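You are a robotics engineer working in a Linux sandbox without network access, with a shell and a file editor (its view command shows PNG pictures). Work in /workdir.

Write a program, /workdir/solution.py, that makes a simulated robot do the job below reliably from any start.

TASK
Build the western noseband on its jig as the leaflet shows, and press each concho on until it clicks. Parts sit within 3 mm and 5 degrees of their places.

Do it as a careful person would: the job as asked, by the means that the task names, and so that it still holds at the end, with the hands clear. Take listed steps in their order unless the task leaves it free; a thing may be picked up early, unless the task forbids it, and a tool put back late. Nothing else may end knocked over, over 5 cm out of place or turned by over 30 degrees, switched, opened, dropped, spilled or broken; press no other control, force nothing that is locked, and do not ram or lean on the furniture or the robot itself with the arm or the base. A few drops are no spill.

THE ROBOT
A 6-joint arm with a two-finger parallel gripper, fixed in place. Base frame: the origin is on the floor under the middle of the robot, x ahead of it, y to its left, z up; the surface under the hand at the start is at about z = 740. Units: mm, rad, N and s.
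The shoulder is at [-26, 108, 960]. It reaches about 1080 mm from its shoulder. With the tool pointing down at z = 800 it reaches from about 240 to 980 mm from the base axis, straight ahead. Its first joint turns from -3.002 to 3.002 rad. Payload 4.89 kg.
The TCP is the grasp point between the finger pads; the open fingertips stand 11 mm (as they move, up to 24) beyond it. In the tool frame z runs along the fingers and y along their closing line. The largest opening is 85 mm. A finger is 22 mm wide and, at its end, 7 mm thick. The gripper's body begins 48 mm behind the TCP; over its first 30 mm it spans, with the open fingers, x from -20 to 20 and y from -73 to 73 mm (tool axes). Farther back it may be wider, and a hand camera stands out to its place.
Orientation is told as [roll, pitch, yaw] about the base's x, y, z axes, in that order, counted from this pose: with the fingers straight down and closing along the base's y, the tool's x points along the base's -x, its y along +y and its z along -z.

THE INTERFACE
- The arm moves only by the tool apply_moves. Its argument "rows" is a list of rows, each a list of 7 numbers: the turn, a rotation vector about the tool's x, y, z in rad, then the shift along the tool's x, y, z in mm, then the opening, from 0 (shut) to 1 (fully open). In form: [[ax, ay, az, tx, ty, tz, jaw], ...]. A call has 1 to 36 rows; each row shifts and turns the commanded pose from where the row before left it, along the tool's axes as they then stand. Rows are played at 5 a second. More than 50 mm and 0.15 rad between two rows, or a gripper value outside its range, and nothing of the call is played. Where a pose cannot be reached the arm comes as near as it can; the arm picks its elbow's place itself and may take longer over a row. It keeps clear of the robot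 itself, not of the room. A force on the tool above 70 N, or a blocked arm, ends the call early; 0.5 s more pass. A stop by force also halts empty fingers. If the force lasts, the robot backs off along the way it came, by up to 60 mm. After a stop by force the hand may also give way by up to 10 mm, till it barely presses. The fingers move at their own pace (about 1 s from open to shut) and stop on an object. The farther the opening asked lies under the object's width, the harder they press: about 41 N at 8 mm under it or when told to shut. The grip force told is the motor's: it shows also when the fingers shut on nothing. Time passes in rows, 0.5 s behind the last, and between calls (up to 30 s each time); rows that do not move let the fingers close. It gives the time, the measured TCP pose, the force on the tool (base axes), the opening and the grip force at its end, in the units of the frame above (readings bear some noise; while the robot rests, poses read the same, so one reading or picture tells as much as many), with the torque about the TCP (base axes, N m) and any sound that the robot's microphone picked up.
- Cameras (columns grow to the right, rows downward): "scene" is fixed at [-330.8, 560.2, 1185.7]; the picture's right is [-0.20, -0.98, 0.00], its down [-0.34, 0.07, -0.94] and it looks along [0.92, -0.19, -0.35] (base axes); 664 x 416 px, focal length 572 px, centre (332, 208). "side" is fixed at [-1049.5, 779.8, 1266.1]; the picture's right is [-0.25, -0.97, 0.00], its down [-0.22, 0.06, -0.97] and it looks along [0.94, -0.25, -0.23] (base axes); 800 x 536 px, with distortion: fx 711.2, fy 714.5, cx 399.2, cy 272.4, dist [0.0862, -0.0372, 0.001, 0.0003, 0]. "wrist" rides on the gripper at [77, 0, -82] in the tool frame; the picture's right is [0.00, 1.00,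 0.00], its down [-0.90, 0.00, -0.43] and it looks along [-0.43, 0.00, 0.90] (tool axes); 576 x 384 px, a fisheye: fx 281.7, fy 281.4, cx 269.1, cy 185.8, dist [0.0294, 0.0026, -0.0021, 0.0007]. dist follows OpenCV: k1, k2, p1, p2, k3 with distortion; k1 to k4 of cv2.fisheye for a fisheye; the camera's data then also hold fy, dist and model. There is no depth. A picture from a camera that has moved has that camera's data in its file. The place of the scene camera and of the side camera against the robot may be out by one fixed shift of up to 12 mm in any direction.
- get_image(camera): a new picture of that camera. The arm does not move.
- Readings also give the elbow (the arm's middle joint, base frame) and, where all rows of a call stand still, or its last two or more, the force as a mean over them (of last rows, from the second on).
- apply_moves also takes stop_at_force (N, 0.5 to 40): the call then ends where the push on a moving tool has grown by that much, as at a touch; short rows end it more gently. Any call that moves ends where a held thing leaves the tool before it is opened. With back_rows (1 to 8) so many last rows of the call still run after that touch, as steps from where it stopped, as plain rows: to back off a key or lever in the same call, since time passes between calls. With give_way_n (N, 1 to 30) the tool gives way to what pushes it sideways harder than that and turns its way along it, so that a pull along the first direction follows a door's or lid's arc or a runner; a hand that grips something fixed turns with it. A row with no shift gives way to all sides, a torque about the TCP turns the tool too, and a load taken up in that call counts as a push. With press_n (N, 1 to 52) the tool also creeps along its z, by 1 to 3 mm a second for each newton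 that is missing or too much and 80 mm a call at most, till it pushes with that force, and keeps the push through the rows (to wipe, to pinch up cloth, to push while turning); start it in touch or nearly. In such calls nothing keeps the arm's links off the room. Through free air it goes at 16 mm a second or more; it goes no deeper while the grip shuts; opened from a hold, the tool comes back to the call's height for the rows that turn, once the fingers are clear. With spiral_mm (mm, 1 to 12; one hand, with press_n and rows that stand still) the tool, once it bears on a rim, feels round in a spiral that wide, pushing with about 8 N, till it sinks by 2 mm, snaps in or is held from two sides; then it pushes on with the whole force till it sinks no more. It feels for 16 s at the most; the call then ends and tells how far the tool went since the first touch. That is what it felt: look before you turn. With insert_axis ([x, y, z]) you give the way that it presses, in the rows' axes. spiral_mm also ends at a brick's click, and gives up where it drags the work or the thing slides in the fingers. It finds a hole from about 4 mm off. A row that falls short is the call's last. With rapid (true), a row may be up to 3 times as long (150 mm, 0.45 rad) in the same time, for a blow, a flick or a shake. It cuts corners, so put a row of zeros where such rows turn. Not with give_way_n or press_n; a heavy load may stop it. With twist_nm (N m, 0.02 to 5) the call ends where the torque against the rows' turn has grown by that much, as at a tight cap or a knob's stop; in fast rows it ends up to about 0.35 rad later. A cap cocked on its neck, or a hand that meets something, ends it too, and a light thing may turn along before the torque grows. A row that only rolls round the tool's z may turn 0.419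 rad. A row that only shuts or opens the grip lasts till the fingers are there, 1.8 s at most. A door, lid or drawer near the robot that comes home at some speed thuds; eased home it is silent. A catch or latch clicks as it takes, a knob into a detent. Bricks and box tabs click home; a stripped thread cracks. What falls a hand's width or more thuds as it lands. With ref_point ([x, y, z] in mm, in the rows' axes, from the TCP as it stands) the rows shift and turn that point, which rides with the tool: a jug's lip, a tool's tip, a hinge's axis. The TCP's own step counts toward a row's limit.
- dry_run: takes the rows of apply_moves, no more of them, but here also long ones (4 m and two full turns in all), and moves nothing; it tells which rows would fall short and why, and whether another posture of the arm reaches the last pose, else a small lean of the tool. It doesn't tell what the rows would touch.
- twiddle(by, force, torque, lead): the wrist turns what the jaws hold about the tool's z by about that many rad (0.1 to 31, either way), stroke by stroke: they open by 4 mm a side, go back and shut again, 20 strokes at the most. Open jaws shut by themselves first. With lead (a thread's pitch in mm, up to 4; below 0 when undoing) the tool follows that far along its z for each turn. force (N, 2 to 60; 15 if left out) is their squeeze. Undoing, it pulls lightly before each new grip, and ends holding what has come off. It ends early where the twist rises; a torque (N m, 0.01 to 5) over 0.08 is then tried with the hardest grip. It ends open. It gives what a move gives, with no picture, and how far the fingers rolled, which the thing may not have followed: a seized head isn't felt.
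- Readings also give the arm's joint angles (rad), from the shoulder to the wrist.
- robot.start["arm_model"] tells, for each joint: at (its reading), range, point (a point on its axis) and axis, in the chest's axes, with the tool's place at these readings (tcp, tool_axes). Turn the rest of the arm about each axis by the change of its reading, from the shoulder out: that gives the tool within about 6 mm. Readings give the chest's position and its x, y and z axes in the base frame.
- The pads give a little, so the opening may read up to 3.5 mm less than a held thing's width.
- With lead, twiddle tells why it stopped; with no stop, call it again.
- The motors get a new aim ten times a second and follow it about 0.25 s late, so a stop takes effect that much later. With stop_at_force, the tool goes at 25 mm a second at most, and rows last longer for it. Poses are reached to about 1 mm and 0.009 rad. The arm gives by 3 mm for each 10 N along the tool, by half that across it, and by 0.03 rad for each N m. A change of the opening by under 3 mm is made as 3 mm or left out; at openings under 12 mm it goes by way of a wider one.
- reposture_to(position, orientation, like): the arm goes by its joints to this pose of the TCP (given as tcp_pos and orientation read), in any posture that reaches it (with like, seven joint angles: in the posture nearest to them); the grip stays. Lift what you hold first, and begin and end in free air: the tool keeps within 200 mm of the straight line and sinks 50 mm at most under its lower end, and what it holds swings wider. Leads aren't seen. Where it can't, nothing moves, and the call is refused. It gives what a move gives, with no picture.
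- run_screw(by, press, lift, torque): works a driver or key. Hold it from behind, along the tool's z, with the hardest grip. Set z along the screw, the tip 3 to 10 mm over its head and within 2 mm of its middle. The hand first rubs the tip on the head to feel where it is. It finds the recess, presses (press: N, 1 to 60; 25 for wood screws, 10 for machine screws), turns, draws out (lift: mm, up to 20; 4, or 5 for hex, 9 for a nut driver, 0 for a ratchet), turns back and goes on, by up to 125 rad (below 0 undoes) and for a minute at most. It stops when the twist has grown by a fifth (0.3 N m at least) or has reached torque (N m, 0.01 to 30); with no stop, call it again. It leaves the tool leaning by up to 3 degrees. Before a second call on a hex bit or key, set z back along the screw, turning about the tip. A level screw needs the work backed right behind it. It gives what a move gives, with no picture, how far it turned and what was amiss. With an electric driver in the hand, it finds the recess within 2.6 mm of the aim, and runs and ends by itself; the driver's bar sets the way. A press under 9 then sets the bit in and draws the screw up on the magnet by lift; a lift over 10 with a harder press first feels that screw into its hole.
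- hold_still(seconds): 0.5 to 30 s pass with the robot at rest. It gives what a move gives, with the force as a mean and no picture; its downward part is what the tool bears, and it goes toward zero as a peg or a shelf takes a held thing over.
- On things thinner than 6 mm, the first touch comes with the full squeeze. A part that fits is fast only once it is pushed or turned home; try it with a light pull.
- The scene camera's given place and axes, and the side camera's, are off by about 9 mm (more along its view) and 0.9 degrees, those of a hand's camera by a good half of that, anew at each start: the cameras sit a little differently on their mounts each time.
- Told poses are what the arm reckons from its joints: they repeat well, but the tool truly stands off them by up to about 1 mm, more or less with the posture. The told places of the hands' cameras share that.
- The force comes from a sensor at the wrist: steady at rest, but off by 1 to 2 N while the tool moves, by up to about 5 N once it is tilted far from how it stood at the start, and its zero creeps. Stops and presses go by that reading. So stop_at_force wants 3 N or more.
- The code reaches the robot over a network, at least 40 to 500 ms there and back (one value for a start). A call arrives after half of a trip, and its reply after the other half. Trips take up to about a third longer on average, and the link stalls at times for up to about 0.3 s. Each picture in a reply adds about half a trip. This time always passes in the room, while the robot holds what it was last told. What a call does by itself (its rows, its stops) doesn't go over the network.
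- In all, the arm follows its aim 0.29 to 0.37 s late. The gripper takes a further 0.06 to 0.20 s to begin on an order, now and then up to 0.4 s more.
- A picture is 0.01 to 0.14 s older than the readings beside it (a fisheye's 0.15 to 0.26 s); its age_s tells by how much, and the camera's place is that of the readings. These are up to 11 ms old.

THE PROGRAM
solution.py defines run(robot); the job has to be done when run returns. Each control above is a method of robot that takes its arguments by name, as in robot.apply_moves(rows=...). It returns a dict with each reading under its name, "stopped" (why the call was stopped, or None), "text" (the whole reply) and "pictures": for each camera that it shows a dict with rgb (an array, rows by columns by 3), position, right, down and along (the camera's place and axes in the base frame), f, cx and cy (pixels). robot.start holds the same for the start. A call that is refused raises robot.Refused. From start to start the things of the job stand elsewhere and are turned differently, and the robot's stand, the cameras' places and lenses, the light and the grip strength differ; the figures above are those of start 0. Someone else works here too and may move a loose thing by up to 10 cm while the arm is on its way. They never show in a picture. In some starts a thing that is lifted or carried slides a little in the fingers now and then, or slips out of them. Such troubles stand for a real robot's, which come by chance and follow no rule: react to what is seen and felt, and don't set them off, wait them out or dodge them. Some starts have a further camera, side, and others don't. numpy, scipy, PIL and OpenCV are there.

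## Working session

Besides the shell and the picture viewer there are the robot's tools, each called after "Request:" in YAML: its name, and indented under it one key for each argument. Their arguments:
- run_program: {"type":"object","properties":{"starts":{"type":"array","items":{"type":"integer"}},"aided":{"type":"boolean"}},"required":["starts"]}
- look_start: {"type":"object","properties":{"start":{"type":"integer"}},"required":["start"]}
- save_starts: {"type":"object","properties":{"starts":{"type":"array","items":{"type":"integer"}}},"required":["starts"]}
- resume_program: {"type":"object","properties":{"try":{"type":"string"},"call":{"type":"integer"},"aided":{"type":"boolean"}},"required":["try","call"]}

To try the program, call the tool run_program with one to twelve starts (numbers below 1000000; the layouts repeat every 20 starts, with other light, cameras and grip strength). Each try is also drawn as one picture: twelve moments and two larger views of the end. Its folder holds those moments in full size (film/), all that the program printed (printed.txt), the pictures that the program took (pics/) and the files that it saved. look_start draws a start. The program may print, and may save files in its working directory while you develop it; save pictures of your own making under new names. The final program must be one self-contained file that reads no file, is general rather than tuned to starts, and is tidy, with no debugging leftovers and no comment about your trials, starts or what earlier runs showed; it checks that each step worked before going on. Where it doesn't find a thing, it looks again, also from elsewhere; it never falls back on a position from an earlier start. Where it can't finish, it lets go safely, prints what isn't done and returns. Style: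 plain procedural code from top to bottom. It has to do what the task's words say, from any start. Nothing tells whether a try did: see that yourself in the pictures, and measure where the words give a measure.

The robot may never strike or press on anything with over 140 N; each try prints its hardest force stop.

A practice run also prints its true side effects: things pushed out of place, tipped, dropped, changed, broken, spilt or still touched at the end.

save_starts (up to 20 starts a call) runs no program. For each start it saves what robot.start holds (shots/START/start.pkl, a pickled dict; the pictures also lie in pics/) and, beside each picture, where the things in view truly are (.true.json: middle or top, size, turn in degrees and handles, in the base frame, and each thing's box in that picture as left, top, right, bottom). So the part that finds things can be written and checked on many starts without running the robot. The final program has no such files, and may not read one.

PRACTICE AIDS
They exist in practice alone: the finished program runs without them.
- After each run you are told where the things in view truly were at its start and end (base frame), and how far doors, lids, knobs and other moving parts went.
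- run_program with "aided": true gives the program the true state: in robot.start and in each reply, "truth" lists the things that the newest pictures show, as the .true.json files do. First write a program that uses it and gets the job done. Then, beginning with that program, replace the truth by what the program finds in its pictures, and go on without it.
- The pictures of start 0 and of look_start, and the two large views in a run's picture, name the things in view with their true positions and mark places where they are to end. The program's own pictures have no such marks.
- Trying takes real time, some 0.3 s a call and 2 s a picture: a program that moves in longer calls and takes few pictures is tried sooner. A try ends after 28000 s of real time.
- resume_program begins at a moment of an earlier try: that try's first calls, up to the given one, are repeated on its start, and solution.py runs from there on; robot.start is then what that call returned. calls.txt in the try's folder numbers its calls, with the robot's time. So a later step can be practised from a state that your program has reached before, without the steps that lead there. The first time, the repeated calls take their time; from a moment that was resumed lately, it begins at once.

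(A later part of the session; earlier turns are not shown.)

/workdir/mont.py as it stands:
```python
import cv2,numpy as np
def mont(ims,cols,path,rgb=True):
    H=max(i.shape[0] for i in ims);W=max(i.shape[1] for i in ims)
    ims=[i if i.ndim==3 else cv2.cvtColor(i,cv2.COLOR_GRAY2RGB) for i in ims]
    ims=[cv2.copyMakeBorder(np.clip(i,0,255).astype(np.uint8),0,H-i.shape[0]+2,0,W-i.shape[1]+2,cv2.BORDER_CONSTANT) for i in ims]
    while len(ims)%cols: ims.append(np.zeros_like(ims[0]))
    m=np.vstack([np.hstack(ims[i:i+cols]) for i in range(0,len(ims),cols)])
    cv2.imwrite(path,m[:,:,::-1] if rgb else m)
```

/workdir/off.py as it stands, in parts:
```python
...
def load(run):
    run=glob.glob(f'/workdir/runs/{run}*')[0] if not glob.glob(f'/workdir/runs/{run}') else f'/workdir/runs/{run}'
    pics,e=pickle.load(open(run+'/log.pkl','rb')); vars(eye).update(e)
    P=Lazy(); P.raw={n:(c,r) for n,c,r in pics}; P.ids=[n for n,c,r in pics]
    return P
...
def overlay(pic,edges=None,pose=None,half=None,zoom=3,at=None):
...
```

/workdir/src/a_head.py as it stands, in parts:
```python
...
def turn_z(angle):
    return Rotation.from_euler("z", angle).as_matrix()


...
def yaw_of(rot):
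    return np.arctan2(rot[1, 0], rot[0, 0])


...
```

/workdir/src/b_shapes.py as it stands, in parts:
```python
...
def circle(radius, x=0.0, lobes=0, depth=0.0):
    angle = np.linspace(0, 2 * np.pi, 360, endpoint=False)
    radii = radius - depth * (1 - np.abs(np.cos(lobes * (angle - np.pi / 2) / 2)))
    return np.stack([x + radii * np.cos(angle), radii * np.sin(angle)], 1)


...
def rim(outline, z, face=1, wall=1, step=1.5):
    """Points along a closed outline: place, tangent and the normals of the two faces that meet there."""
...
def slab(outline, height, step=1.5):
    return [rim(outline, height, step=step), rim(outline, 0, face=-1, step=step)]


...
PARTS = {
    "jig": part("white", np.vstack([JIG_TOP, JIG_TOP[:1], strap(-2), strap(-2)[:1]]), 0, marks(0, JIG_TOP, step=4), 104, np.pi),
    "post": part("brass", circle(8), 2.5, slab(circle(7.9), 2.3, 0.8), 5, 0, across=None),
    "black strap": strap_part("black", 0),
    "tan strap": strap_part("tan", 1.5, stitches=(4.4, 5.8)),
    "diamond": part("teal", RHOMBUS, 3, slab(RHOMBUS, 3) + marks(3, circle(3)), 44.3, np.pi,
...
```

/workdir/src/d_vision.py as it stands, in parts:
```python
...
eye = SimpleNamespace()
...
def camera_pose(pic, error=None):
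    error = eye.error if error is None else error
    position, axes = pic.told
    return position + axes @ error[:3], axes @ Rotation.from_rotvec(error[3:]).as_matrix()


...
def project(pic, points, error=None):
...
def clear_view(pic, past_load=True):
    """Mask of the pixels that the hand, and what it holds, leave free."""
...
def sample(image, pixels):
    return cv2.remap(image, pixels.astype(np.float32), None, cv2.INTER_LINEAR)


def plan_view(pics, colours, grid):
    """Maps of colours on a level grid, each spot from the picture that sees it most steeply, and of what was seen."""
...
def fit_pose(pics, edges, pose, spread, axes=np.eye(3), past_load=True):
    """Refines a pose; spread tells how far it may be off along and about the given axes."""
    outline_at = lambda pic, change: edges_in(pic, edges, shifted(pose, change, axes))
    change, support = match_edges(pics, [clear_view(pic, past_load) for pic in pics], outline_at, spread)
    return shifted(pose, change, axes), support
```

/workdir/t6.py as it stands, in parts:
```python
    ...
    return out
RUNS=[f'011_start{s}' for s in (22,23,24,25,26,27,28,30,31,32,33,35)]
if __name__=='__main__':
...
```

```bash
cd /workdir; grep -v '  !' runs/014_start0/notes.txt | sed 's/np.float64//g; s/array//g' | cut -c1-170
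```

```text
[30] calibration 0.18 [ 4.46 -4.05 -0.26] [0.87 0.84 0.89 0.9  0.87 0.91 0.86]
[32] front 4.33
[32] ---- Step(name='post', along=-112, height=-3)
[32] candidates post [(0.97, 789, 10), (0.89, 730, 145), (0.82, 296, 457), (0.81, 284, 609), (0.8, 373, 396), (0.73, 425, 425), (0.67, 442, 464)]
[36] examine post (([283.4 , 609.3 , 749.22]), (0.0), (0.0)) 0.68 1.00
[43] gripped post [283.11 608.98 780.53] o[0.003, 0.0, 1.22] F[-0.3, -0.2, 0.0] w4.8/37.6 [283.4  609.3  781.12] False
[47] jig [ 0.12 -0.17  0.  ] 0.02 [0.91]
[47] in hand [-0.39 -0.03 31.31] [0.22 0.01 0.07] [ 0.    0.05 -0.  ] [0.27] [0.31]
[51] down [-0.   -0.5   0.18] [0.4, 0.2, 0.5]
[57] examine post (([515.87, 282.29, 757.91]), (0.0), (0.0)) 0.60 0.94
[57] seated? [ 0.35 -0.2   0.87] 0.00 0.00
[57] ---- Step(name='post', along=-60, height=-3)
[61] examine post (([293.77, 459.16, 740.61]), (0.0), (0.0)) 0.71 1.00
[67] gripped post [293.15 458.63 774.38] o[0.003, 0.002, 1.096] F[0.2, -0.4, 0.4] w4.8/37.7 [293.77 459.16 774.44] False
[71] jig [-0.66 -0.16  0.  ] 0.03 [0.88]
[71] in hand [-0.82 -0.03 33.77] [0.12 0.02 0.03] [0.01 0.03 0.  ] [0.26] [0.3]
[74] down [-0.3   0.16 -0.42] [0.2, 0.0, 1.0]
[80] examine post (([564.53, 300.69, 758.08]), (0.0), (0.0)) 0.61 0.97
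[80] seated? [ 0.37 -0.02  1.03] 0.00 0.00
[80] ---- Step(name='post', along=0, height=-3)
[84] examine post (([374.61, 396.49, 749.2 ]), (0.0), (0.0)) 0.65 1.00
[89] gripped post [374.66 396.29 781.59] o[0.002, 0.0, 0.901] F[0.2, -0.4, 0.6] w4.8/38.1 [374.61 396.49 781.09] False
[93] jig [ 0.   -0.15  0.  ] 0.00 [0.94]
[93] in hand [-0.13 -0.02 32.39] [-0.19  0.01 -0.07] [ 0.    0.13 -0.  ] [0.3] [0.34]
[95] down [ 0.14  0.19 -0.23] [0.2, -0.4, 0.9]
[101] examine post (([620.24, 321.74, 758.49]), (0.0), (0.0)) 0.63 0.92
[101] seated? [-0.07  0.18  1.44] 0.00 0.00
[101] ---- Step(name='post', along=60, height=-3)
[105] examine post (([442.42, 461.61, 749.6 ]), (0.0), (0.0)) 0.73 1.00
[109] gripped post [442.19 461.3  781.45] o[0.0, 0.0, 0.878] F[0.0, -0.4, 0.4] w4.8/38.0 [442.42 461.61 781.49] False
[113] jig [0.03 0.4  0.  ] 0.04 [0.93]
[113] in hand [-0.39  0.   31.85] [0.2  0.02 0.05] [ 0.01  0.02 -0.  ] [0.33] [0.33]
[118] down [ 0.52 -0.37 -0.62] [0.7, -0.3, 1.0]
[124] examine post (([676.5 , 342.71, 758.24]), (0.0), (0.0)) 0.61 0.93
[124] seated? [-0.03  0.11  1.19] 0.00 0.00
[124] ---- Step(name='post', along=112, height=-3)
[128] examine post (([425.95, 425.47, 750.  ]), (0.0), (0.0)) 0.73 1.00
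[132] gripped post [425.59 425.92 782.21] o[0.0, 0.0, 0.862] F[-0.1, -0.6, 0.5] w4.8/37.8 [425.95 425.47 781.9 ] False
[136] jig [0.03 0.31 0.  ] 0.03 [0.95]
[136] in hand [ 0.11  0.   32.2 ] [0.65 0.02 0.13] [0.01 3.1  0.  ] [0.25] [0.31]
[140] down [ 0.08  0.03 -0.67] [0.5, -0.2, 1.2]
[146] examine post (([725.48, 361.41, 758.28]), (0.0), (0.0)) 0.62 0.91
[146] seated? [0.4  0.47 1.23] 0.00 0.00
[146] ---- Step(name='black strap', along=0, height=0)
[146] candidates black strap [(0.9, 483, 658), (0.44, 445, 222), (0.43, 168, 476), (0.39, 138, 730), (0.37, 278, 385), (0.35, 521, 100), (0.33, 172, 881), (0.27, 566, 544
[150] examine black strap (([482.3 , 658.67, 758.31]), (134.8), (0.0)) 0.75 1.00
[154] gripped black strap [482.35 658.74 772.14] o[0.0, -0.003, -0.79] F[0.0, -0.4, 0.5] w73.9/40.2 [482.3  658.67 771.91] False
[157] MISHAP the part slipped out of the fingers
[162] candidates black strap [(0.84, 501, 549), (0.33, 388, 632), (0.27, 615, 465)]
[166] examine black strap (([500.72, 551.67, 757.16]), (134.9), (11.0)) 0.67 1.00
[171] gripped black strap [502.64 553.85 771.41] o[-0.19, -0.002, -0.787] F[-0.1, -0.4, 3.3] w73.9/40.0 [502.56 553.52 770.51] False
[177] jig [0.24 0.02 0.  ] -0.03 [0.93]
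[177] in hand [-0.15  0.   14.54] [-0.08  0.04 -0.91] [1.35 0.21 0.22] [0.79] [0.84]
[182] down [-0.18 -0.08 -2.44] [0.0, -0.4, 1.0]
[188] examine black strap (([620.89, 320.91, 760.1 ]), (20.3), (0.0)) 0.78 0.99
[188] seated? [ 0.25 -0.82  0.06] -0.22 0.00
[188] ---- Step(name='tan strap', along=0, height=3)
[188] candidates tan strap [(0.77, 905, 211), (0.27, 650, 938)]
[192] examine tan strap (([907.24, 211.15, 759.37]), (137.8), (0.0)) 0.67 1.00
[198] gripped tan strap [907.74 210.88 774.25] o[0.0, 0.0, -0.738] F[0.5, -0.6, 0.3] w70.7/39.8 [907.24 211.15 773.91] False
[204] jig [0.08 0.01 0.  ] -0.03 [0.89]
[204] in hand [ 0.55  0.   14.88] [ 1.19  0.09 -0.87] [0.02 0.45 0.3 ] [0.62] [0.63]
[208] down [-0.04 -0.24 -2.47] [0.0, -0.4, 1.0]
[214] examine tan strap (([621.23, 321.6 , 764.49]), (20.7), (0.0)) 0.63 0.97
[214] seated? [ 0.81 -0.29  1.45] 0.15 0.00
[214] ---- Step(name='diamond', along=0, height=6)
[214] candidates diamond [(0.85, 850, 145)]
[218] examine diamond (([850.08, 147.63, 757.89]), (137.7), (0.0)) 0.66 1.00
[222] gripped diamond [850.51 147.49 778.83] o[-0.002, -0.002, -1.428] F[-0.2, -0.6, 0.0] w44.5/39.8 [850.08 147.63 778.36] False
[226] jig [ 0.39 -0.03  0.  ] 0.01 [0.82]
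[226] in hand [ 0.25  0.   20.95] [ 0.98  0.04 -0.18] [-0.05 -1.01  2.27] [0.67] [0.7]
[228] down [-0.19  0.61 -1.49] [0.2, -0.3, 1.0]
[234] examine diamond (([621.16, 321.69, 767.64]), (20.5), (0.0)) 0.63 1.00
[234] seated? [ 0.77 -0.18  1.59] -0.00 0.00
[234] ---- Step(name='black rosette', along=-60, height=6)
[234] candidates black rosette [(0.82, 775, 211), (0.72, 357, 661), (0.63, 557, 581), (0.62, 406, 731), (0.48, 260, 835), (0.46, 286, 388), (0.45, 271, 864), (0.44, 224, 
[238] examine black rosette (([777.4 , 213.28, 757.  ]), (17.6), (0.0)) 0.72 1.00
[242] gripped black rosette [777.8  213.14 777.52] o[-0.003, -0.002, 0.134] F[0.1, -0.3, 0.4] w41.3/39.8 [777.4  213.28 777.8 ] False
[246] jig [ 0.11 -0.37  0.  ] -0.06 [0.88]
[246] in hand [ 0.42  0.   20.52] [-0.21  0.2   0.17] [-0.04  0.3  -0.07] [0.64] [0.66]
[248] down [-0.13  0.59 -1.67] [0.1, -0.1, 1.5]
[254] examine black rosette (([564.18, 300.96, 766.23]), (21.6), (0.0)) 0.68 1.00
[254] seated? [0.15 0.36 0.18] 1.07 0.00
[254] ---- Step(name='black rosette', along=60, height=6)
[258] examine black rosette (([356.9 , 663.12, 756.78]), (-5.2), (0.0)) 0.70 1.00
[264] gripped black rosette [357.16 663.49 777.61] o[0.002, -0.002, 1.134] F[0.0, -0.7, 0.2] w41.3/40.0 [356.9  663.12 777.57] False
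[268] jig [-0.    0.47  0.  ] -0.08 [0.92]
[268] in hand [ 0.49  0.   20.83] [0.13 0.16 0.15] [-0.   -0.19  0.15] [0.62] [0.63]
[273] down [ 0.17  0.1  -1.08] [0.3, -0.5, 1.2]
[279] examine black rosette (([676.1 , 342.5 , 766.27]), (21.6), (0.0)) 0.71 1.00
[279] seated? [-0.47  0.06  0.22] 1.14 0.00
[279] ---- Step(name='dee clip', along=-112, height=6)
[279] candidates dee clip [(0.89, 398, 512), (0.88, 320, 590), (0.75, 772, 219), (0.71, 361, 666), (0.66, 400, 739), (0.66, 265, 835), (0.66, 541, 588), (0.65, 359, 913),
[283] examine dee clip (([396.99, 512.16, 758.19]), (-45.9), (4.4)) 0.58 0.67
[289] gripped dee clip [398.97 512.14 780.43] o[0.056, 0.049, 2.341] F[-0.1, -0.5, 0.7] w22.1/41.3 [398.61 512.46 780.75] False
[293] jig [ 0.29 -0.42  0.  ] -0.01 [0.94]
[293] in hand [-2.49  0.   22.19] [ 0.62  0.2  -0.35] [ 0.03 -1.43 -1.12] [0.65] [0.68]
[296] down [-0.48  0.09 -1.84] [-0.1, -0.2, 1.4]
[302] examine dee clip (([515.86, 283.38, 767.22]), (-162.5), (0.0)) 0.55 1.00
[302] seated? [-0.73 -0.82  1.17] -3.00 0.00
[302] ---- Step(name='dee clip', along=112, height=6)
[306] examine dee clip (([319.64, 590.33, 758.54]), (-45.0), (0.0)) 0.60 0.67
[312] gripped dee clip [321.53 588.21 781.53] o[0.0, -0.002, -0.784] F[-0.4, -0.2, 0.4] w22.1/40.1 [321.05 588.92 781.07] False
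[316] jig [-0.02  0.44  0.  ] 0.02 [0.92]
[316] in hand [ 2.89  0.   22.98] [0.04 0.1  0.3 ] [-0.01  1.48 -0.66] [0.72] [0.73]
[321] down [-1.    0.24 -0.92] [-0.2, -0.5, 1.1]
[327] examine dee clip (([726.12, 361.18, 767.45]), (20.6), (0.0)) 0.60 0.69
[327] seated? [0.92 0.03 1.4 ] 0.09 0.00
[327] ---- Step(name='natural rosette', along=0, height=9)
[327] candidates natural rosette [(0.74, 485, 535), (0.39, 820, 290), (0.26, 870, 197), (0.26, 989, 132)]
[331] examine natural rosette (([484.51, 528.79, 757.33]), (14.5), (0.0)) 0.69 1.00
[336] gripped natural rosette [484.13 529.02 778.35] o[-0.004, -0.005, 0.773] F[-0.1, -0.4, 0.8] w40.0/39.9 [484.51 528.79 778.39] False
[340] jig [-0.09  0.06  0.  ] 0.02 [0.87]
[340] in hand [-0.    0.   21.02] [ 0.07  0.2  -0.32] [ 0.01 -0.51  0.13] [0.7] [0.71]
[345] down [ 0.1  -0.16 -1.6 ] [0.0, -0.3, 1.8]
[351] examine natural rosette (([620.33, 321.58, 769.83]), (20.3), (0.0)) 0.76 1.00
[351] seated? [-0.04 -0.    0.78] -0.17 0.00
[351] ---- Step(name='red rosette', along=-60, height=9)
[351] candidates red rosette [(0.84, 420, 598), (0.82, 920, 83)]
[355] examine red rosette (([422.44, 598.28, 757.03]), (12.1), (0.0)) 0.79 1.00
[359] gripped red rosette [422.42 598.01 777.94] o[-0.003, 0.0, 1.08] F[-0.5, -0.7, 1.0] w33.3/40.3 [422.44 598.28 778.76] False
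[363] jig [-0.81 -0.08  0.  ] 0.01 [0.82]
[363] in hand [-0.24  0.   20.92] [ 0.1   0.2  -0.25] [ 0.01 -0.61  0.32] [0.64] [0.65]
[368] down [-0.59 -0.59 -2.43] [-0.2, -0.5, 1.7]
[374] examine red rosette (([565.05, 300.73, 769.52]), (22.4), (0.0)) 0.68 1.00
[374] seated? [ 0.87 -0.16  0.47] 1.85 0.00
[374] ---- Step(name='red rosette', along=60, height=9)
[378] examine red rosette (([922.73,  82.02, 757.28]), (-2.1), (0.0)) 0.77 1.00
[382] gripped red rosette [923.1   81.7  779.07] o[0.003, 0.0, 0.142] F[-0.4, -0.7, 0.9] w33.6/40.7 [922.73  82.02 779.01] False
[386] jig [0.14 0.43 0.  ] -0.07 [0.91]
[386] in hand [ 0.33  0.   21.78] [ 0.27  0.13 -0.03] [ 0.03 -0.28 -0.05] [0.6] [0.63]
[391] down [-0.07  0.04 -1.49] [-0.1, -0.5, 1.6]
[397] examine red rosette (([677.02, 342.74, 769.68]), (40.3), (0.0)) 0.68 1.00
[397] seated? [ 0.46 -0.04  0.63] -0.18 0.00
[397] ---- Step(name='star concho', along=0, height=12)
[397] candidates star concho [(1.0, 357, 661), (1.0, 775, 214), (0.92, 723, 74), (0.74, 323, 586), (0.72, 398, 508), (0.68, 562, 575), (0.67, 403, 734), (0.59, 858, 27), 
[401] examine star concho (([355.94, 659.99, 749.37]), (61.2), (0.0)) 0.22 0.69
[405] candidates star concho [(0.78, 517, 617), (0.76, 435, 696), (0.53, 477, 533), (0.45, 223, 790), (0.45, 353, 655), (0.43, 187, 754), (0.41, 188, 780), (0.38, 394, 50
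[409] examine star concho (([442.64, 700.63, 750.64]), (45.1), (0.0)) 0.20 0.91
[413] examine star concho (([524.28, 614.26, 748.53]), (45.3), (0.0)) 0.22 0.90
[417] examine star concho (([485.37, 530.13, 749.34]), (24.2), (0.0)) 0.23 0.65
[421] examine star concho (([199.46, 781.19, 781.23]), (50.3), (0.0)) 0.22 0.47
[425] examine star concho (([776.1 , 212.66, 747.02]), (35.1), (12.3)) 0.27 0.81
[429] examine star concho (([722.68,  73.84, 756.72]), (29.6), (0.0)) 0.73 0.96
[435] gripped star concho [723.11  74.44 781.44] o[-0.002, -0.003, -0.108] F[0.0, -0.7, 0.9] w31.7/40.8 [722.68  73.84 781.39] False
[439] jig [ 0.84 -0.11  0.  ] -0.08 [0.8]
[439] in hand [ 0.44  0.   24.71] [-0.01  0.19 -0.14] [0.01 0.46 0.1 ] [0.71] [0.73]
[444] down [-0.65  0.66 -2.14] [0.5, -0.6, 2.4]
[445] press 15 [0.98 0.38 0.74] True
[451] examine star concho (([621.04, 321.79, 773.04]), (20.5), (0.0)) 0.69 1.00
[451] seated? [ 0.7  -0.05  0.99] 0.00 0.00
[451] ---- Step(name='silver concho', along=-60, height=12)
[451] candidates silver concho [(0.94, 721, 72), (0.91, 863, 30), (0.9, 796, 89), (0.8, 357, 654), (0.74, 395, 512), (0.72, 322, 585), (0.66, 564, 566), (0.65, 401, 737),
[455] examine silver concho (([722.68,  74.11, 743.41]), (-2.5), (0.0)) 0.24 1.00
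[459] candidates silver concho [(0.97, 861, 29), (0.97, 795, 89), (0.9, 721, 73), (0.86, 843, 143), (0.75, 770, 207), (0.71, 853, 241), (0.38, 562, 242), (0.37, 665, 30),
[463] examine silver concho (([722.89,  73.81, 742.74]), (20.7), (0.0)) 0.24 1.00
[467] examine silver concho (([797.98,  89.6 , 756.35]), (17.4), (0.0)) 0.70 1.00
[471] gripped silver concho [798.13  89.47 781.21] o[0.0, 0.0, 0.04] F[0.2, -0.5, 1.0] w24.8/40.8 [797.98  89.6  781.51] False
[475] jig [-0.75 -0.26  0.  ] -0.02 [0.88]
[475] in hand [ 0.14  0.   24.86] [0.04 0.18 0.03] [ 0.02  0.32 -0.14] [0.74] [0.74]
[480] down [ 0.17 -0.11 -1.93] [0.0, -0.5, 2.7]
[481] press 15 [0.71 0.21 0.63] True
[487] examine silver concho (([564.24, 300.25, 772.63]), (50.3), (0.0)) 0.68 1.00
[487] seated? [-0.05 -0.32  0.58] -0.23 0.00
[487] ---- Step(name='silver concho', along=60, height=12)
[491] examine silver concho (([864.95,  29.36, 756.37]), (17.7), (0.0)) 0.70 1.00
[496] gripped silver concho [865.07  29.61 781.38] o[0.002, -0.002, 0.044] F[-0.3, -0.4, 0.8] w24.8/41.4 [864.95  29.36 781.53] False
[500] jig [-0.07  0.14  0.  ] 0.02 [0.87]
[500] in hand [ 0.18  0.   25.  ] [-0.04  0.18 -0.02] [0.02 0.21 0.12] [0.76] [0.76]
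[505] down [ 0.43  0.05 -2.02] [-0.1, -0.3, 2.2]
[506] press 15 [0.61 0.38 0.52] True
[512] examine silver concho (([676.59, 342.32, 772.84]), (20.7), (0.0)) 0.66 1.00
[512] seated? [-0.08 -0.28  0.79] 0.16 0.00
[512] ---- Step(name='brass concho', along=-112, height=12)
[512] candidates brass concho [(0.85, 729, 154), (0.8, 787, 16), (0.62, 284, 606), (0.59, 365, 399), (0.59, 309, 444), (0.57, 380, 389), (0.53, 416, 426), (0.5, 432, 461)
[516] examine brass concho (([731.17, 150.21, 756.04]), (0.0), (0.0)) 0.64 0.83
[522] gripped brass concho [730.89 150.66 782.13] o[0.003, -0.002, 0.218] F[-0.3, -0.2, 1.4] w20.0/40.4 [731.17 150.21 781.44] False
[524] MISHAP the part slipped out of the fingers
[529] candidates brass concho [(0.9, 718, 179), (0.87, 784, 16)]
[533] examine brass concho (([722.31, 182.2 , 741.21]), (0.0), (0.0)) 0.33 1.00
[537] examine brass concho (([789.63,  13.65, 756.3 ]), (0.0), (0.0)) 0.65 0.90
[542] gripped brass concho [789.95  13.71 781.38] o[-0.002, 0.002, -1.482] F[-0.2, -0.3, 0.6] w19.5/40.8 [789.63  13.65 781.71] False
[546] jig [-0.49 -0.15  0.  ] 0.04 [0.9]
[546] in hand [-0.09  0.   25.07] [-0.23  0.16 -0.36] [ 0.01 -0.04  0.  ] [0.69] [0.72]
[551] down [-0.91  0.42 -1.98] [0.1, -0.4, 1.7]
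[552] press 15 [0.91 0.61 0.77] True
[558] examine brass concho (([516.11, 282.93, 772.51]), (20.5), (0.0)) 0.63 0.77
[562] candidates brass concho []
[566] examine brass concho (([284.62, 607.27, 757.59]), (0.0), (0.0)) 0.07 0.00
[570] candidates brass concho []
[574] examine brass concho (([363.51, 400.41, 757.74]), (0.0), (0.0)) 0.15 0.00
[578] examine brass concho (([308.45, 443.2 , 758.97]), (0.0), (0.0)) 0.21 0.00
[582] examine brass concho (([381.37, 389.57, 756.65]), (0.0), (0.0)) 0.13 0.00
[586] examine brass concho (([415.39, 427.32, 757.64]), (0.0), (0.0)) 0.07 0.00
[590] examine brass concho (([432.6 , 461.78, 758.6 ]), (0.0), (0.0)) 0.08 0.00
[607] candidates brass concho [(0.92, 720, 188)]
[611] examine brass concho (([720.53, 187.07, 758.75]), (0.0), (0.0)) 0.22 0.90
[628] candidates brass concho [(0.89, 718, 191), (0.71, 523, 278), (0.26, 726, 175)]
[632] examine brass concho (([722.45, 182.54, 744.14]), (0.0), (0.0)) 0.33 1.00
[636] examine brass concho (([515.93, 283.06, 772.91]), (0.0), (0.0)) 0.59 0.73
[653] candidates brass concho [(0.94, 725, 175), (0.89, 706, 188), (0.69, 515, 293)]
[657] examine brass concho (([720.77, 184.44, 744.65]), (-1.7), (28.2)) 0.35 0.89
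[661] examine brass concho (([721.69, 182.18, 742.85]), (0.0), (0.0)) 0.35 1.00
[665] examine brass concho (([516.15, 282.44, 773.23]), (-0.0), (4.7)) 0.63 0.78
```

View /workdir/runs/014_start0/film.png

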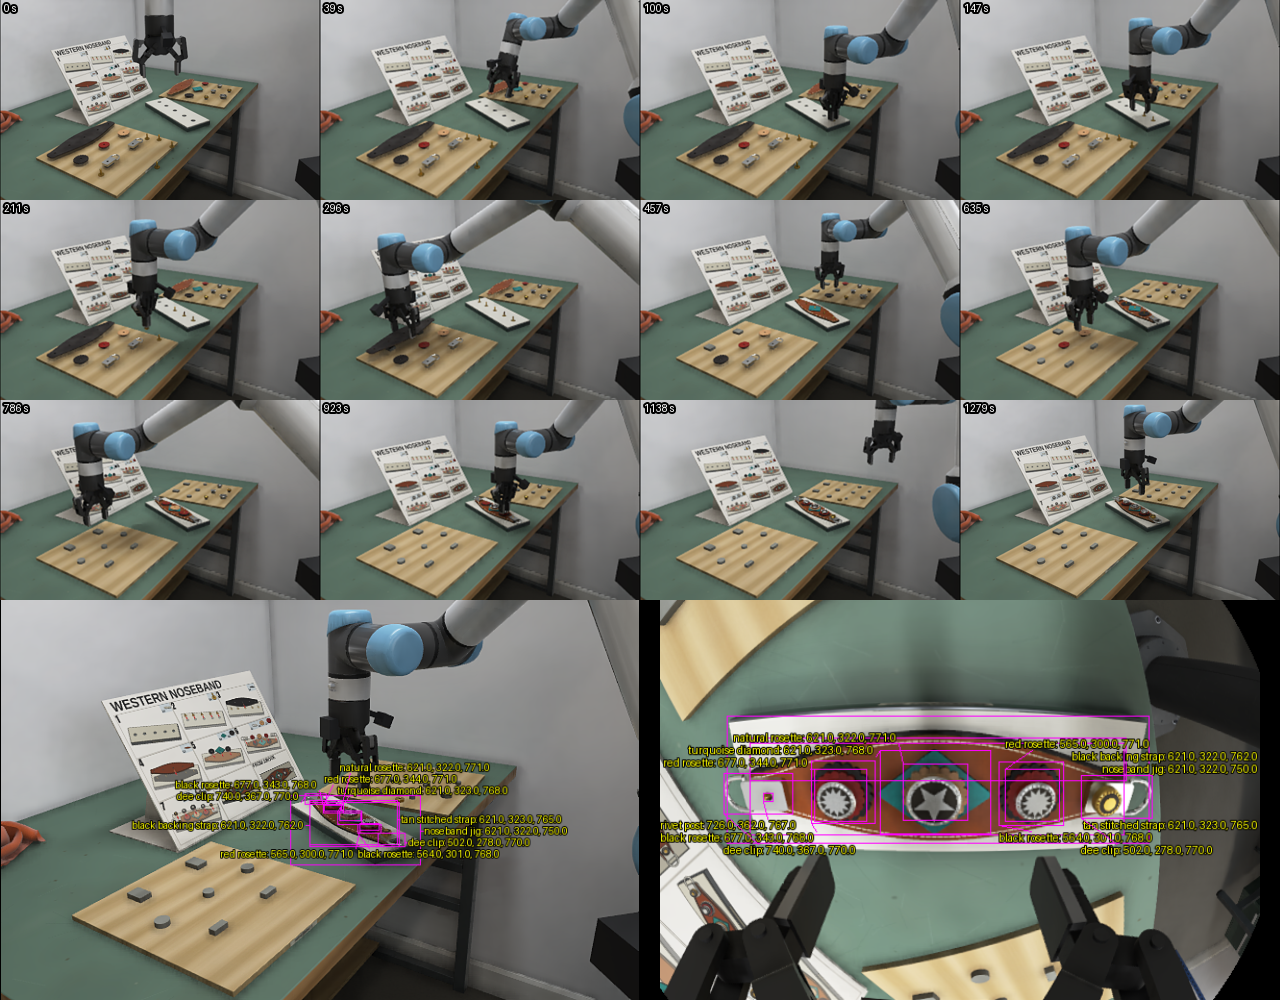

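```bash
cd /workdir && cat off.py show.py; grep -n '!' runs/014_start0/notes.txt | grep -v "force on the tool changed" | cut -c1-250
```

```text
import pickle,sys,time,glob
from mont import mont
exec(''.join(open(f).read() for f in sorted(glob.glob('/workdir/src/*.py'))))
np.set_printoptions(linewidth=200,suppress=True,precision=2)
def note(*a): print(*[f"{x:.2f}" if isinstance(x,(float,np.floating)) else x for x in a])
_a=np.radians(25.5)
eye.mount=(np.array([77,0,-82.]),np.array([[0,-np.cos(_a),-np.sin(_a)],[1,0,0],[0,-np.sin(_a),np.cos(_a)]]))
class Lazy(dict):
    def __missing__(s,n):
        c,r=s.raw[n]; c=dict(c); c['rgb']=cv2.imdecode(c['rgb'],1)
        p=read_picture(c,r['gripper_width']); p.name=n; p.raw=c['rgb']; p.r=r; s[n]=p; return p
def load(run):
    run=glob.glob(f'/workdir/runs/{run}*')[0] if not glob.glob(f'/workdir/runs/{run}') else f'/workdir/runs/{run}'
    pics,e=pickle.load(open(run+'/log.pkl','rb')); vars(eye).update(e)
    P=Lazy(); P.raw={n:(c,r) for n,c,r in pics}; P.ids=[n for n,c,r in pics]
    return P
def loadlog(run):
    out=[]
    for n,c,r in pickle.load(open(f'/workdir/runs/{run}/log.pkl','rb')):
        p=read_picture(c,r['gripper_width']); p.name=n; p.raw=c['rgb']; p.r=r; out.append(p)
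    return out
def overlay(pic,edges=None,pose=None,half=None,zoom=3,at=None):
    im=cv2.resize(pic.raw,None,fx=zoom,fy=zoom,interpolation=cv2.INTER_CUBIC)
    if edges is not None:
        px,n,sh=edges_in(pic,edges,pose); m=clear_view(pic)
        sh&=map_coordinates(m,px.T[::-1],order=0)>0
        for p in px[sh]:
            x,y=((p+.5)*zoom-.5).round().astype(int); im[y:y+1+(zoom>2),x:x+1+(zoom>2)]=(0,255,0)
    if half:
        if at is None: at=pose[0] if pose is not None else tool_pose(pic)[0]+24*tool_pose(pic)[1][:,2]
        c=((project(pic,np.array(at,float))+.5)*zoom).astype(int); h=int(half*zoom); im=cv2.copyMakeBorder(im,h,h,h,h,0)[max(c[1],0):c[1]+2*h,max(c[0],0):c[0]+2*h]
    im=im[::-1,::-1].copy(); cv2.putText(im,str(pic.name),(3,14),0,.5,(255,255,0),1)
    return im
COL=dict(bench=(60,120,70),wood=(170,140,90),natural=(255,150,200),tan=(200,80,0),red=(255,0,0),teal=(0,255,255),grey=(128,128,128),brass=(255,255,0),white=(255,255,255),black=(0,0,0))
def labels(pic):
    colour_map(pic,'red'); m=pic.colours; im=np.zeros_like(pic.raw)
    for k,c in COL.items(): im[m[k]]=c
    v=clear_view(pic)==0; im[v]=(pic.raw[v]*.7+[0,0,70]).astype(np.uint8)
    return im[::-1,::-1]
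# show.py run ids... [h=half] [z=zoom] [c=cols]
from off import *
o=dict(a.split('=') for a in sys.argv[2:] if '=' in a); P=load(sys.argv[1])
ids=[P.ids[int(a)] if a[0]=='-' else min(P.ids,key=lambda i:abs(i-int(a))) for a in sys.argv[2:] if '=' not in a]
mont([overlay(P[i],half=float(o.get('h',0)),zoom=float(o.get('z',.7))) for i in ids],int(o.get('c',min(3,len(ids)))),'/workdir/v/a.png')
53:[157]    ! [516.45 514.64 800.74] o[0.0, 0.0, -0.791] F[0.2, -0.3, 0.1] w2.9/1.0 ['stopped in row 7: the held thing left the tool; the commanded pose is now the measured one']
200:[524]    ! [730.89 150.46 813.13] o[0.002, -0.002, 0.218] F[-0.2, -0.1, 0.0] w0.0/21.2 ['stopped in row 2: the held thing left the tool; the commanded pose is now the measured one']
```

```bash
cd /workdir && cat > t10.py <<'E'
from off import *
P=load('014_start0')
mont([overlay(P[i],half=50,zoom=3,at=a) for i,a in ((514,(731,150,760)),(516,(731,150,760)),(531,(722,182,745)),(533,(722,182,745)),(630,(722,182,745)),(655,(722,182,745)),(556,(516,283,775)),(558,(516,283,775)))],4,'v/a.png')
E
python3 t10.py
```

```text
(no output)
```

View /workdir/v/a.png

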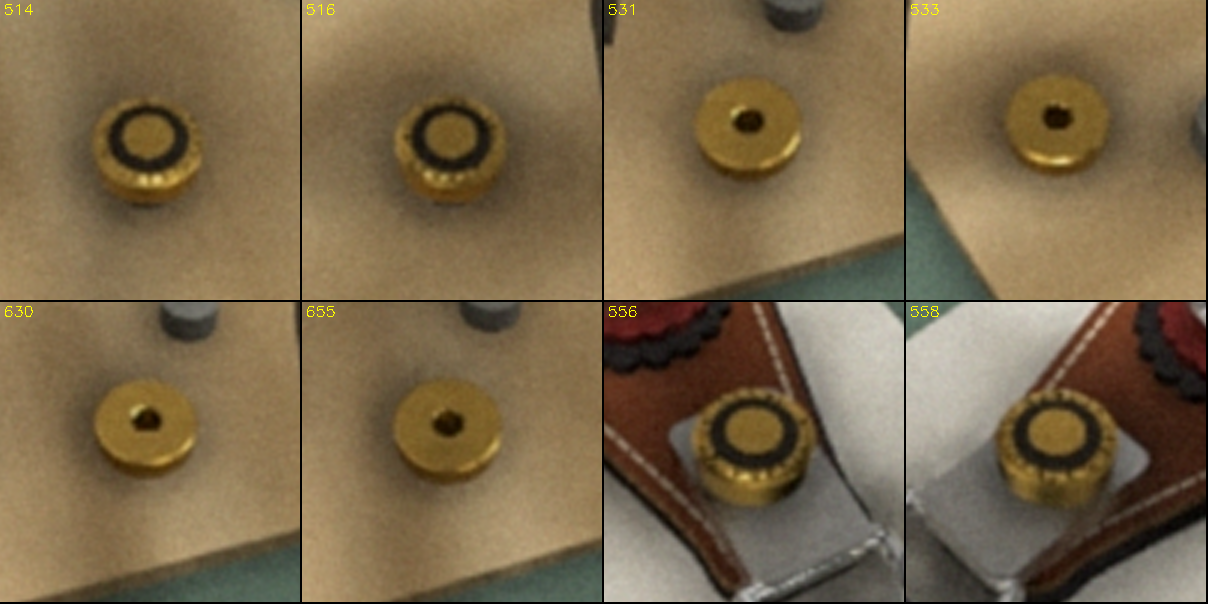

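```bash
cd /workdir
cat t6.py; cat > t11.py <<'E'
from off import *
ims=[]
for s in (22,23,24,25,26,27,28,30,31,32,33,35):
    P=load(f'011_start{s}'); pics=[P[i] for i in P.ids[:8]]
    st=np.arange(-520,520,4.)
    grid=np.stack(np.broadcast_arrays(560+st,420+st[:,None],740.),-1)
    b,seen=plan_view(pics,('bench',),grid)
    best=np.zeros(grid.shape[:2]); im=np.zeros(grid.shape,np.float32)
    for pic in pics:
        px,sight=project(pic,grid),camera_pose(pic)[0]-grid
        w=sight[...,2]/np.linalg.norm(sight,axis=-1)*sample(clear_view(pic),px)
        im=np.where((w>best)[...,None],sample(pic.rgb,px),im); best=np.maximum(best,w)
    room=cv2.distanceTransform(cv2.medianBlur((b>.5).astype(np.uint8),3),cv2.DIST_L2,5)*4
    im=im.clip(0,255).astype(np.uint8); im[room>45,1]=255; im[room>65,0]=255
    for r in (450,850): cv2.circle(im,(int((60-40)/4),int(100/4)),r//4,(255,0,0),1)
    im=im[::-1].copy(); cv2.putText(im,str(s),(3,14),0,.5,(255,255,0),1); ims.append(im)
mont(ims,4,'v/a.png')
E
python3 t11.py
```

```text
from off import *
import re
def posts(run):
    out=[]
    for l in open(f'/workdir/runs/{run}/notes.txt'):
        m=re.match(r'\[(\d+)\] post \[(.*)\] (\S+) (\S+)',l)
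        if m: n=int(m[1]); out.append(([n-4,n-2,n],np.array([float(x) for x in re.findall(r'[\d.]+',m[2].replace('float64',''))]),float(m[3])))
    return out
RUNS=[f'011_start{s}' for s in (22,23,24,25,26,27,28,30,31,32,33,35)]
if __name__=='__main__':
    ims=[]; fr=[]
    for r in RUNS:
        P=load(r)
        for ids,c,t in posts(r):
            if t>5:
                p=P[ids[1]]; p.name=f'{r[-2:]} {t:.0f}'; ims.append(overlay(p,half=45,zoom=2,at=c))
        fr.append(overlay(P[32],zoom=.55)[60:140])
    mont(ims,8,'v/a.png'); mont(fr,4,'v/b.png')
    a=cv2.imread('v/a.png'); b=cv2.imread('v/b.png'); b=cv2.copyMakeBorder(b,0,0,0,a.shape[1]-b.shape[1],0); cv2.imwrite('v/a.png',np.vstack([a,b]))
```

View /workdir/v/a.png

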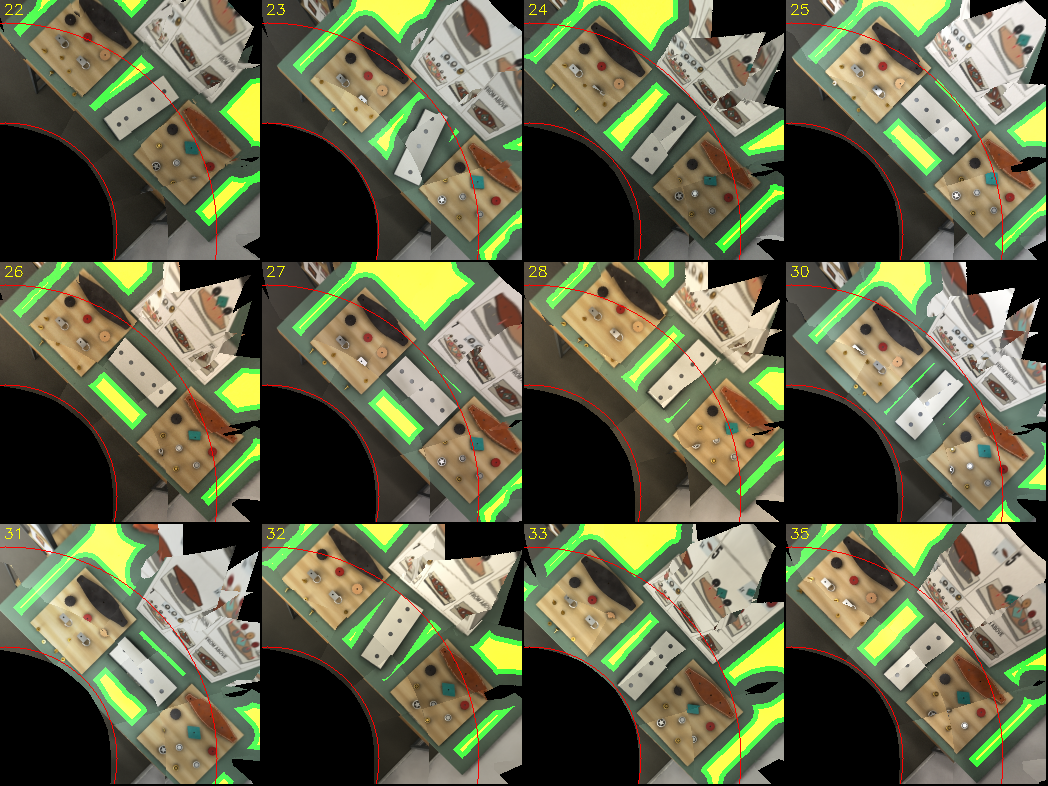

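```bash
cd /workdir && cat > t12.py <<'E'
from off import *
ims=[]
for r in ('011_start24','011_start28','011_start30','011_start33','011_start22','014_start0'):
    P=load(r); p=P[32]; p.name=r[-2:]; ims.append(overlay(p,zoom=1)[40:230,30:])
mont(ims,2,'v/a.png')
E
python3 t12.py; cat t9.py | head -30; head -3 runs/011_start24/notes.txt | cut -c1-200; grep -c . runs/011_start24/notes.txt; grep -n front runs/011_start*/notes.txt | head -12; cat t7.py
```

```text
from t6 import *
import re
arm.pivot=np.array([60.,0]); job.done=[]
for r in RUNS:
    P=load(r); st=pickle.loads(list(pickle.load(open(f'runs/{r}/states.pkl','rb')).values())[0]); job.jig=st[1]['jig']; job.bench=st[1]['bench']
    look_at=lambda *a:P[32]
    import off; off.look_at=look_at
    find_front()
    t0=time.time(); c=candidates('post',[P[i] for i in P.ids[:8]],WORK_CENTRE,WORK_REACH)
    print(r,len(c),round(time.time()-t0,1),[round(min(apart(p[0],t[1]) for p in c)) for t in posts(r)])
[30] calibration 0.21 [ 6.9  -1.79 -7.8 ] [-2.63 -4.14  7.54] [ 0.03 -0.05 -0.01] [-0.24 -0.14  0.1 ] [0.87 0.91 0.94 0.88 0.92 0.95 0.95]
[32] front
[38] post [154.0, 589.0, 745.0] 109 78.00
7
runs/011_start22/notes.txt:2:[32] front
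runs/011_start23/notes.txt:2:[32] front
runs/011_start24/notes.txt:2:[32] front
runs/011_start25/notes.txt:2:[32] front
runs/011_start26/notes.txt:2:[32] front
runs/011_start27/notes.txt:2:[32] front
runs/011_start28/notes.txt:2:[32] front
runs/011_start30/notes.txt:2:[32] front
runs/011_start31/notes.txt:2:[32] front
runs/011_start32/notes.txt:2:[32] front
runs/011_start33/notes.txt:2:[32] front
runs/011_start35/notes.txt:2:[32] front
from t6 import *
ims=[]; good=[]; tt=[]
for r in RUNS:
    P=load(r); o=''
    for ids,c,t in posts(r):
        for pair in ((0,1),(2,1)):
            t0=time.time(); ps=[P[ids[k]] for k in pair]
            st=spot_post(ps,np.r_[c[:2]+[3,-3],752])
            f=[fit_pose(ps,post_edges,s,[1.5,1.5,1.5,.12,.12,0],s[1]) for s in st]
            if not f: o+=f' | NONE {t:.0f}'; continue
            q,su=max(f,key=lambda x:x[1].sum()); tt.append(time.time()-t0)
            cs=max(fit_pose(ps,PARTS['brass concho'].edges,(q[0]+6*q[1][:,2]-4*UP,np.eye(3)),[3,3,3,.1,.1,0])[1].mean() for _ in [0])
            L=np.degrees(lean_of(q[1])); mid=q[0]+10*q[1][:,2]
            sh=[colour_share(p,'post',q) for p in ps]
            good.append((t,L,*(mid-c),*su,cs,max(sh)))
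            if abs(L-t)>6 or su.min()<.45 or np.linalg.norm((mid-c)[:2])>4:
                o+=f' | {t:.0f}->{L:.0f} {mid-c} {su}'; ims+= [overlay(p,post_edges,q,half=45,zoom=2) for p in ps]
    print(r[-2:],o,flush=True)
g=np.array(good)
for name,k in (('stand',g[:,0]<5),('lean',(g[:,0]>5)&(g[:,0]<90)),('lie',g[:,0]>90)): print(name,k.sum(),'\n',g[k].min(0),'\n',np.median(g[k],0),'\n',g[k].max(0))
print(np.mean(tt))
if ims: mont(ims[:32],8,'v/a.png')
```

View /workdir/v/a.png

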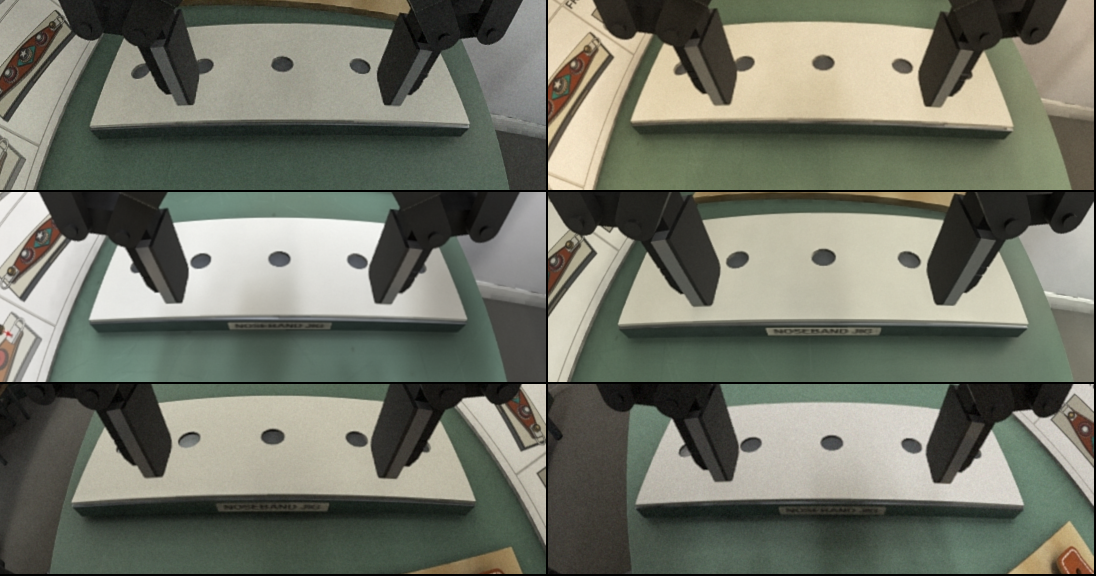

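```bash
cd /workdir && cat > t13.py <<'E'
from off import *
import off
P=load('014_start0')
T=[((34,36),(283.4,609.3,749)),((59,61),(293.77,459.16,740)),((82,84),(374.6,396.5,749)),((126,128),(425.95,425.47,749)),((55,57),(515.87,282.29,757)),((78,80),(564.5,300.7,757)),((99,101),(620.24,321.74,757))]
for top,bot,R in ((2.3,0,7.9),(3,0,7.9),(3,0.5,7.9),(3,0,7.6),(2.6,.4,8)):
    PARTS['post'].edges=np.vstack([rim(circle(R),top,step=.8),rim(circle(R),bot,face=-1,step=.8)])
    o=[fit_pose([P[i] for i in ids],post_edges,(np.array(c,float),np.eye(3)),[1,1,1,0,0,0]) for ids,c in T]
    print(top,bot,R,np.array([p[0][2]-c[2] for (p,s),(i,c) in zip(o,T)]),np.array([s.mean() for p,s in o]))
PARTS['post'].edges=np.vstack(slab(circle(7.9),3,.8))
ims=[overlay(P[i],post_edges,(np.array(c,float),np.eye(3)),half=30,zoom=5) for ids,c in (T[0],T[4]) for i in ids]
D=[((281,283),(396.99, 512.16, 758),-45.9),((325,327),(726.12, 361.18, 766),20.6)]
for ids,c,y in D:
    q,s=fit_pose([P[i] for i in ids],PARTS['dee clip'].edges,(np.array(c,float),turn_z(np.radians(y))),[1,1,1,0,0,.03]); print(q[0],np.degrees(yaw_of(q[1])),s)
    ims+=[overlay(P[i],PARTS['dee clip'].edges,q,half=75,zoom=2,at=q[0]+12*q[1][:,0]) for i in ids]
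ims+=[overlay(P[i],half=50,zoom=3) for i in (47,136,293,316)]
mont(ims,4,'v/a.png')
E
python3 t13.py
```

```text
2.3 0 7.9 [0.21 0.51 0.16 0.88 0.9  0.64 1.32] [0.69 0.73 0.67 0.73 0.61 0.62 0.63]
3 0 7.9 [-0.15 -0.16 -0.41  0.45  0.07  0.06  0.66] [0.66 0.7  0.63 0.69 0.55 0.57 0.59]
3 0.5 7.9 [-0.33 -0.16 -0.38  0.27  0.36  0.32  0.8 ] [0.68 0.71 0.65 0.71 0.58 0.6  0.61]
3 0 7.6 [-0.17  0.   -0.17  0.31  1.01  0.27  1.48] [0.67 0.66 0.6  0.72 0.56 0.56 0.58]
2.6 0.4 8 [-0.11  0.26 -0.1   0.59  0.6   0.65  1.  ] [0.69 0.73 0.66 0.7  0.62 0.62 0.64]
[397.15 512.43 758.36] -45.58691122998211 [0.61 0.52]
[726.18 361.21 767.33] 20.63175984357487 [0.62 0.59]
```

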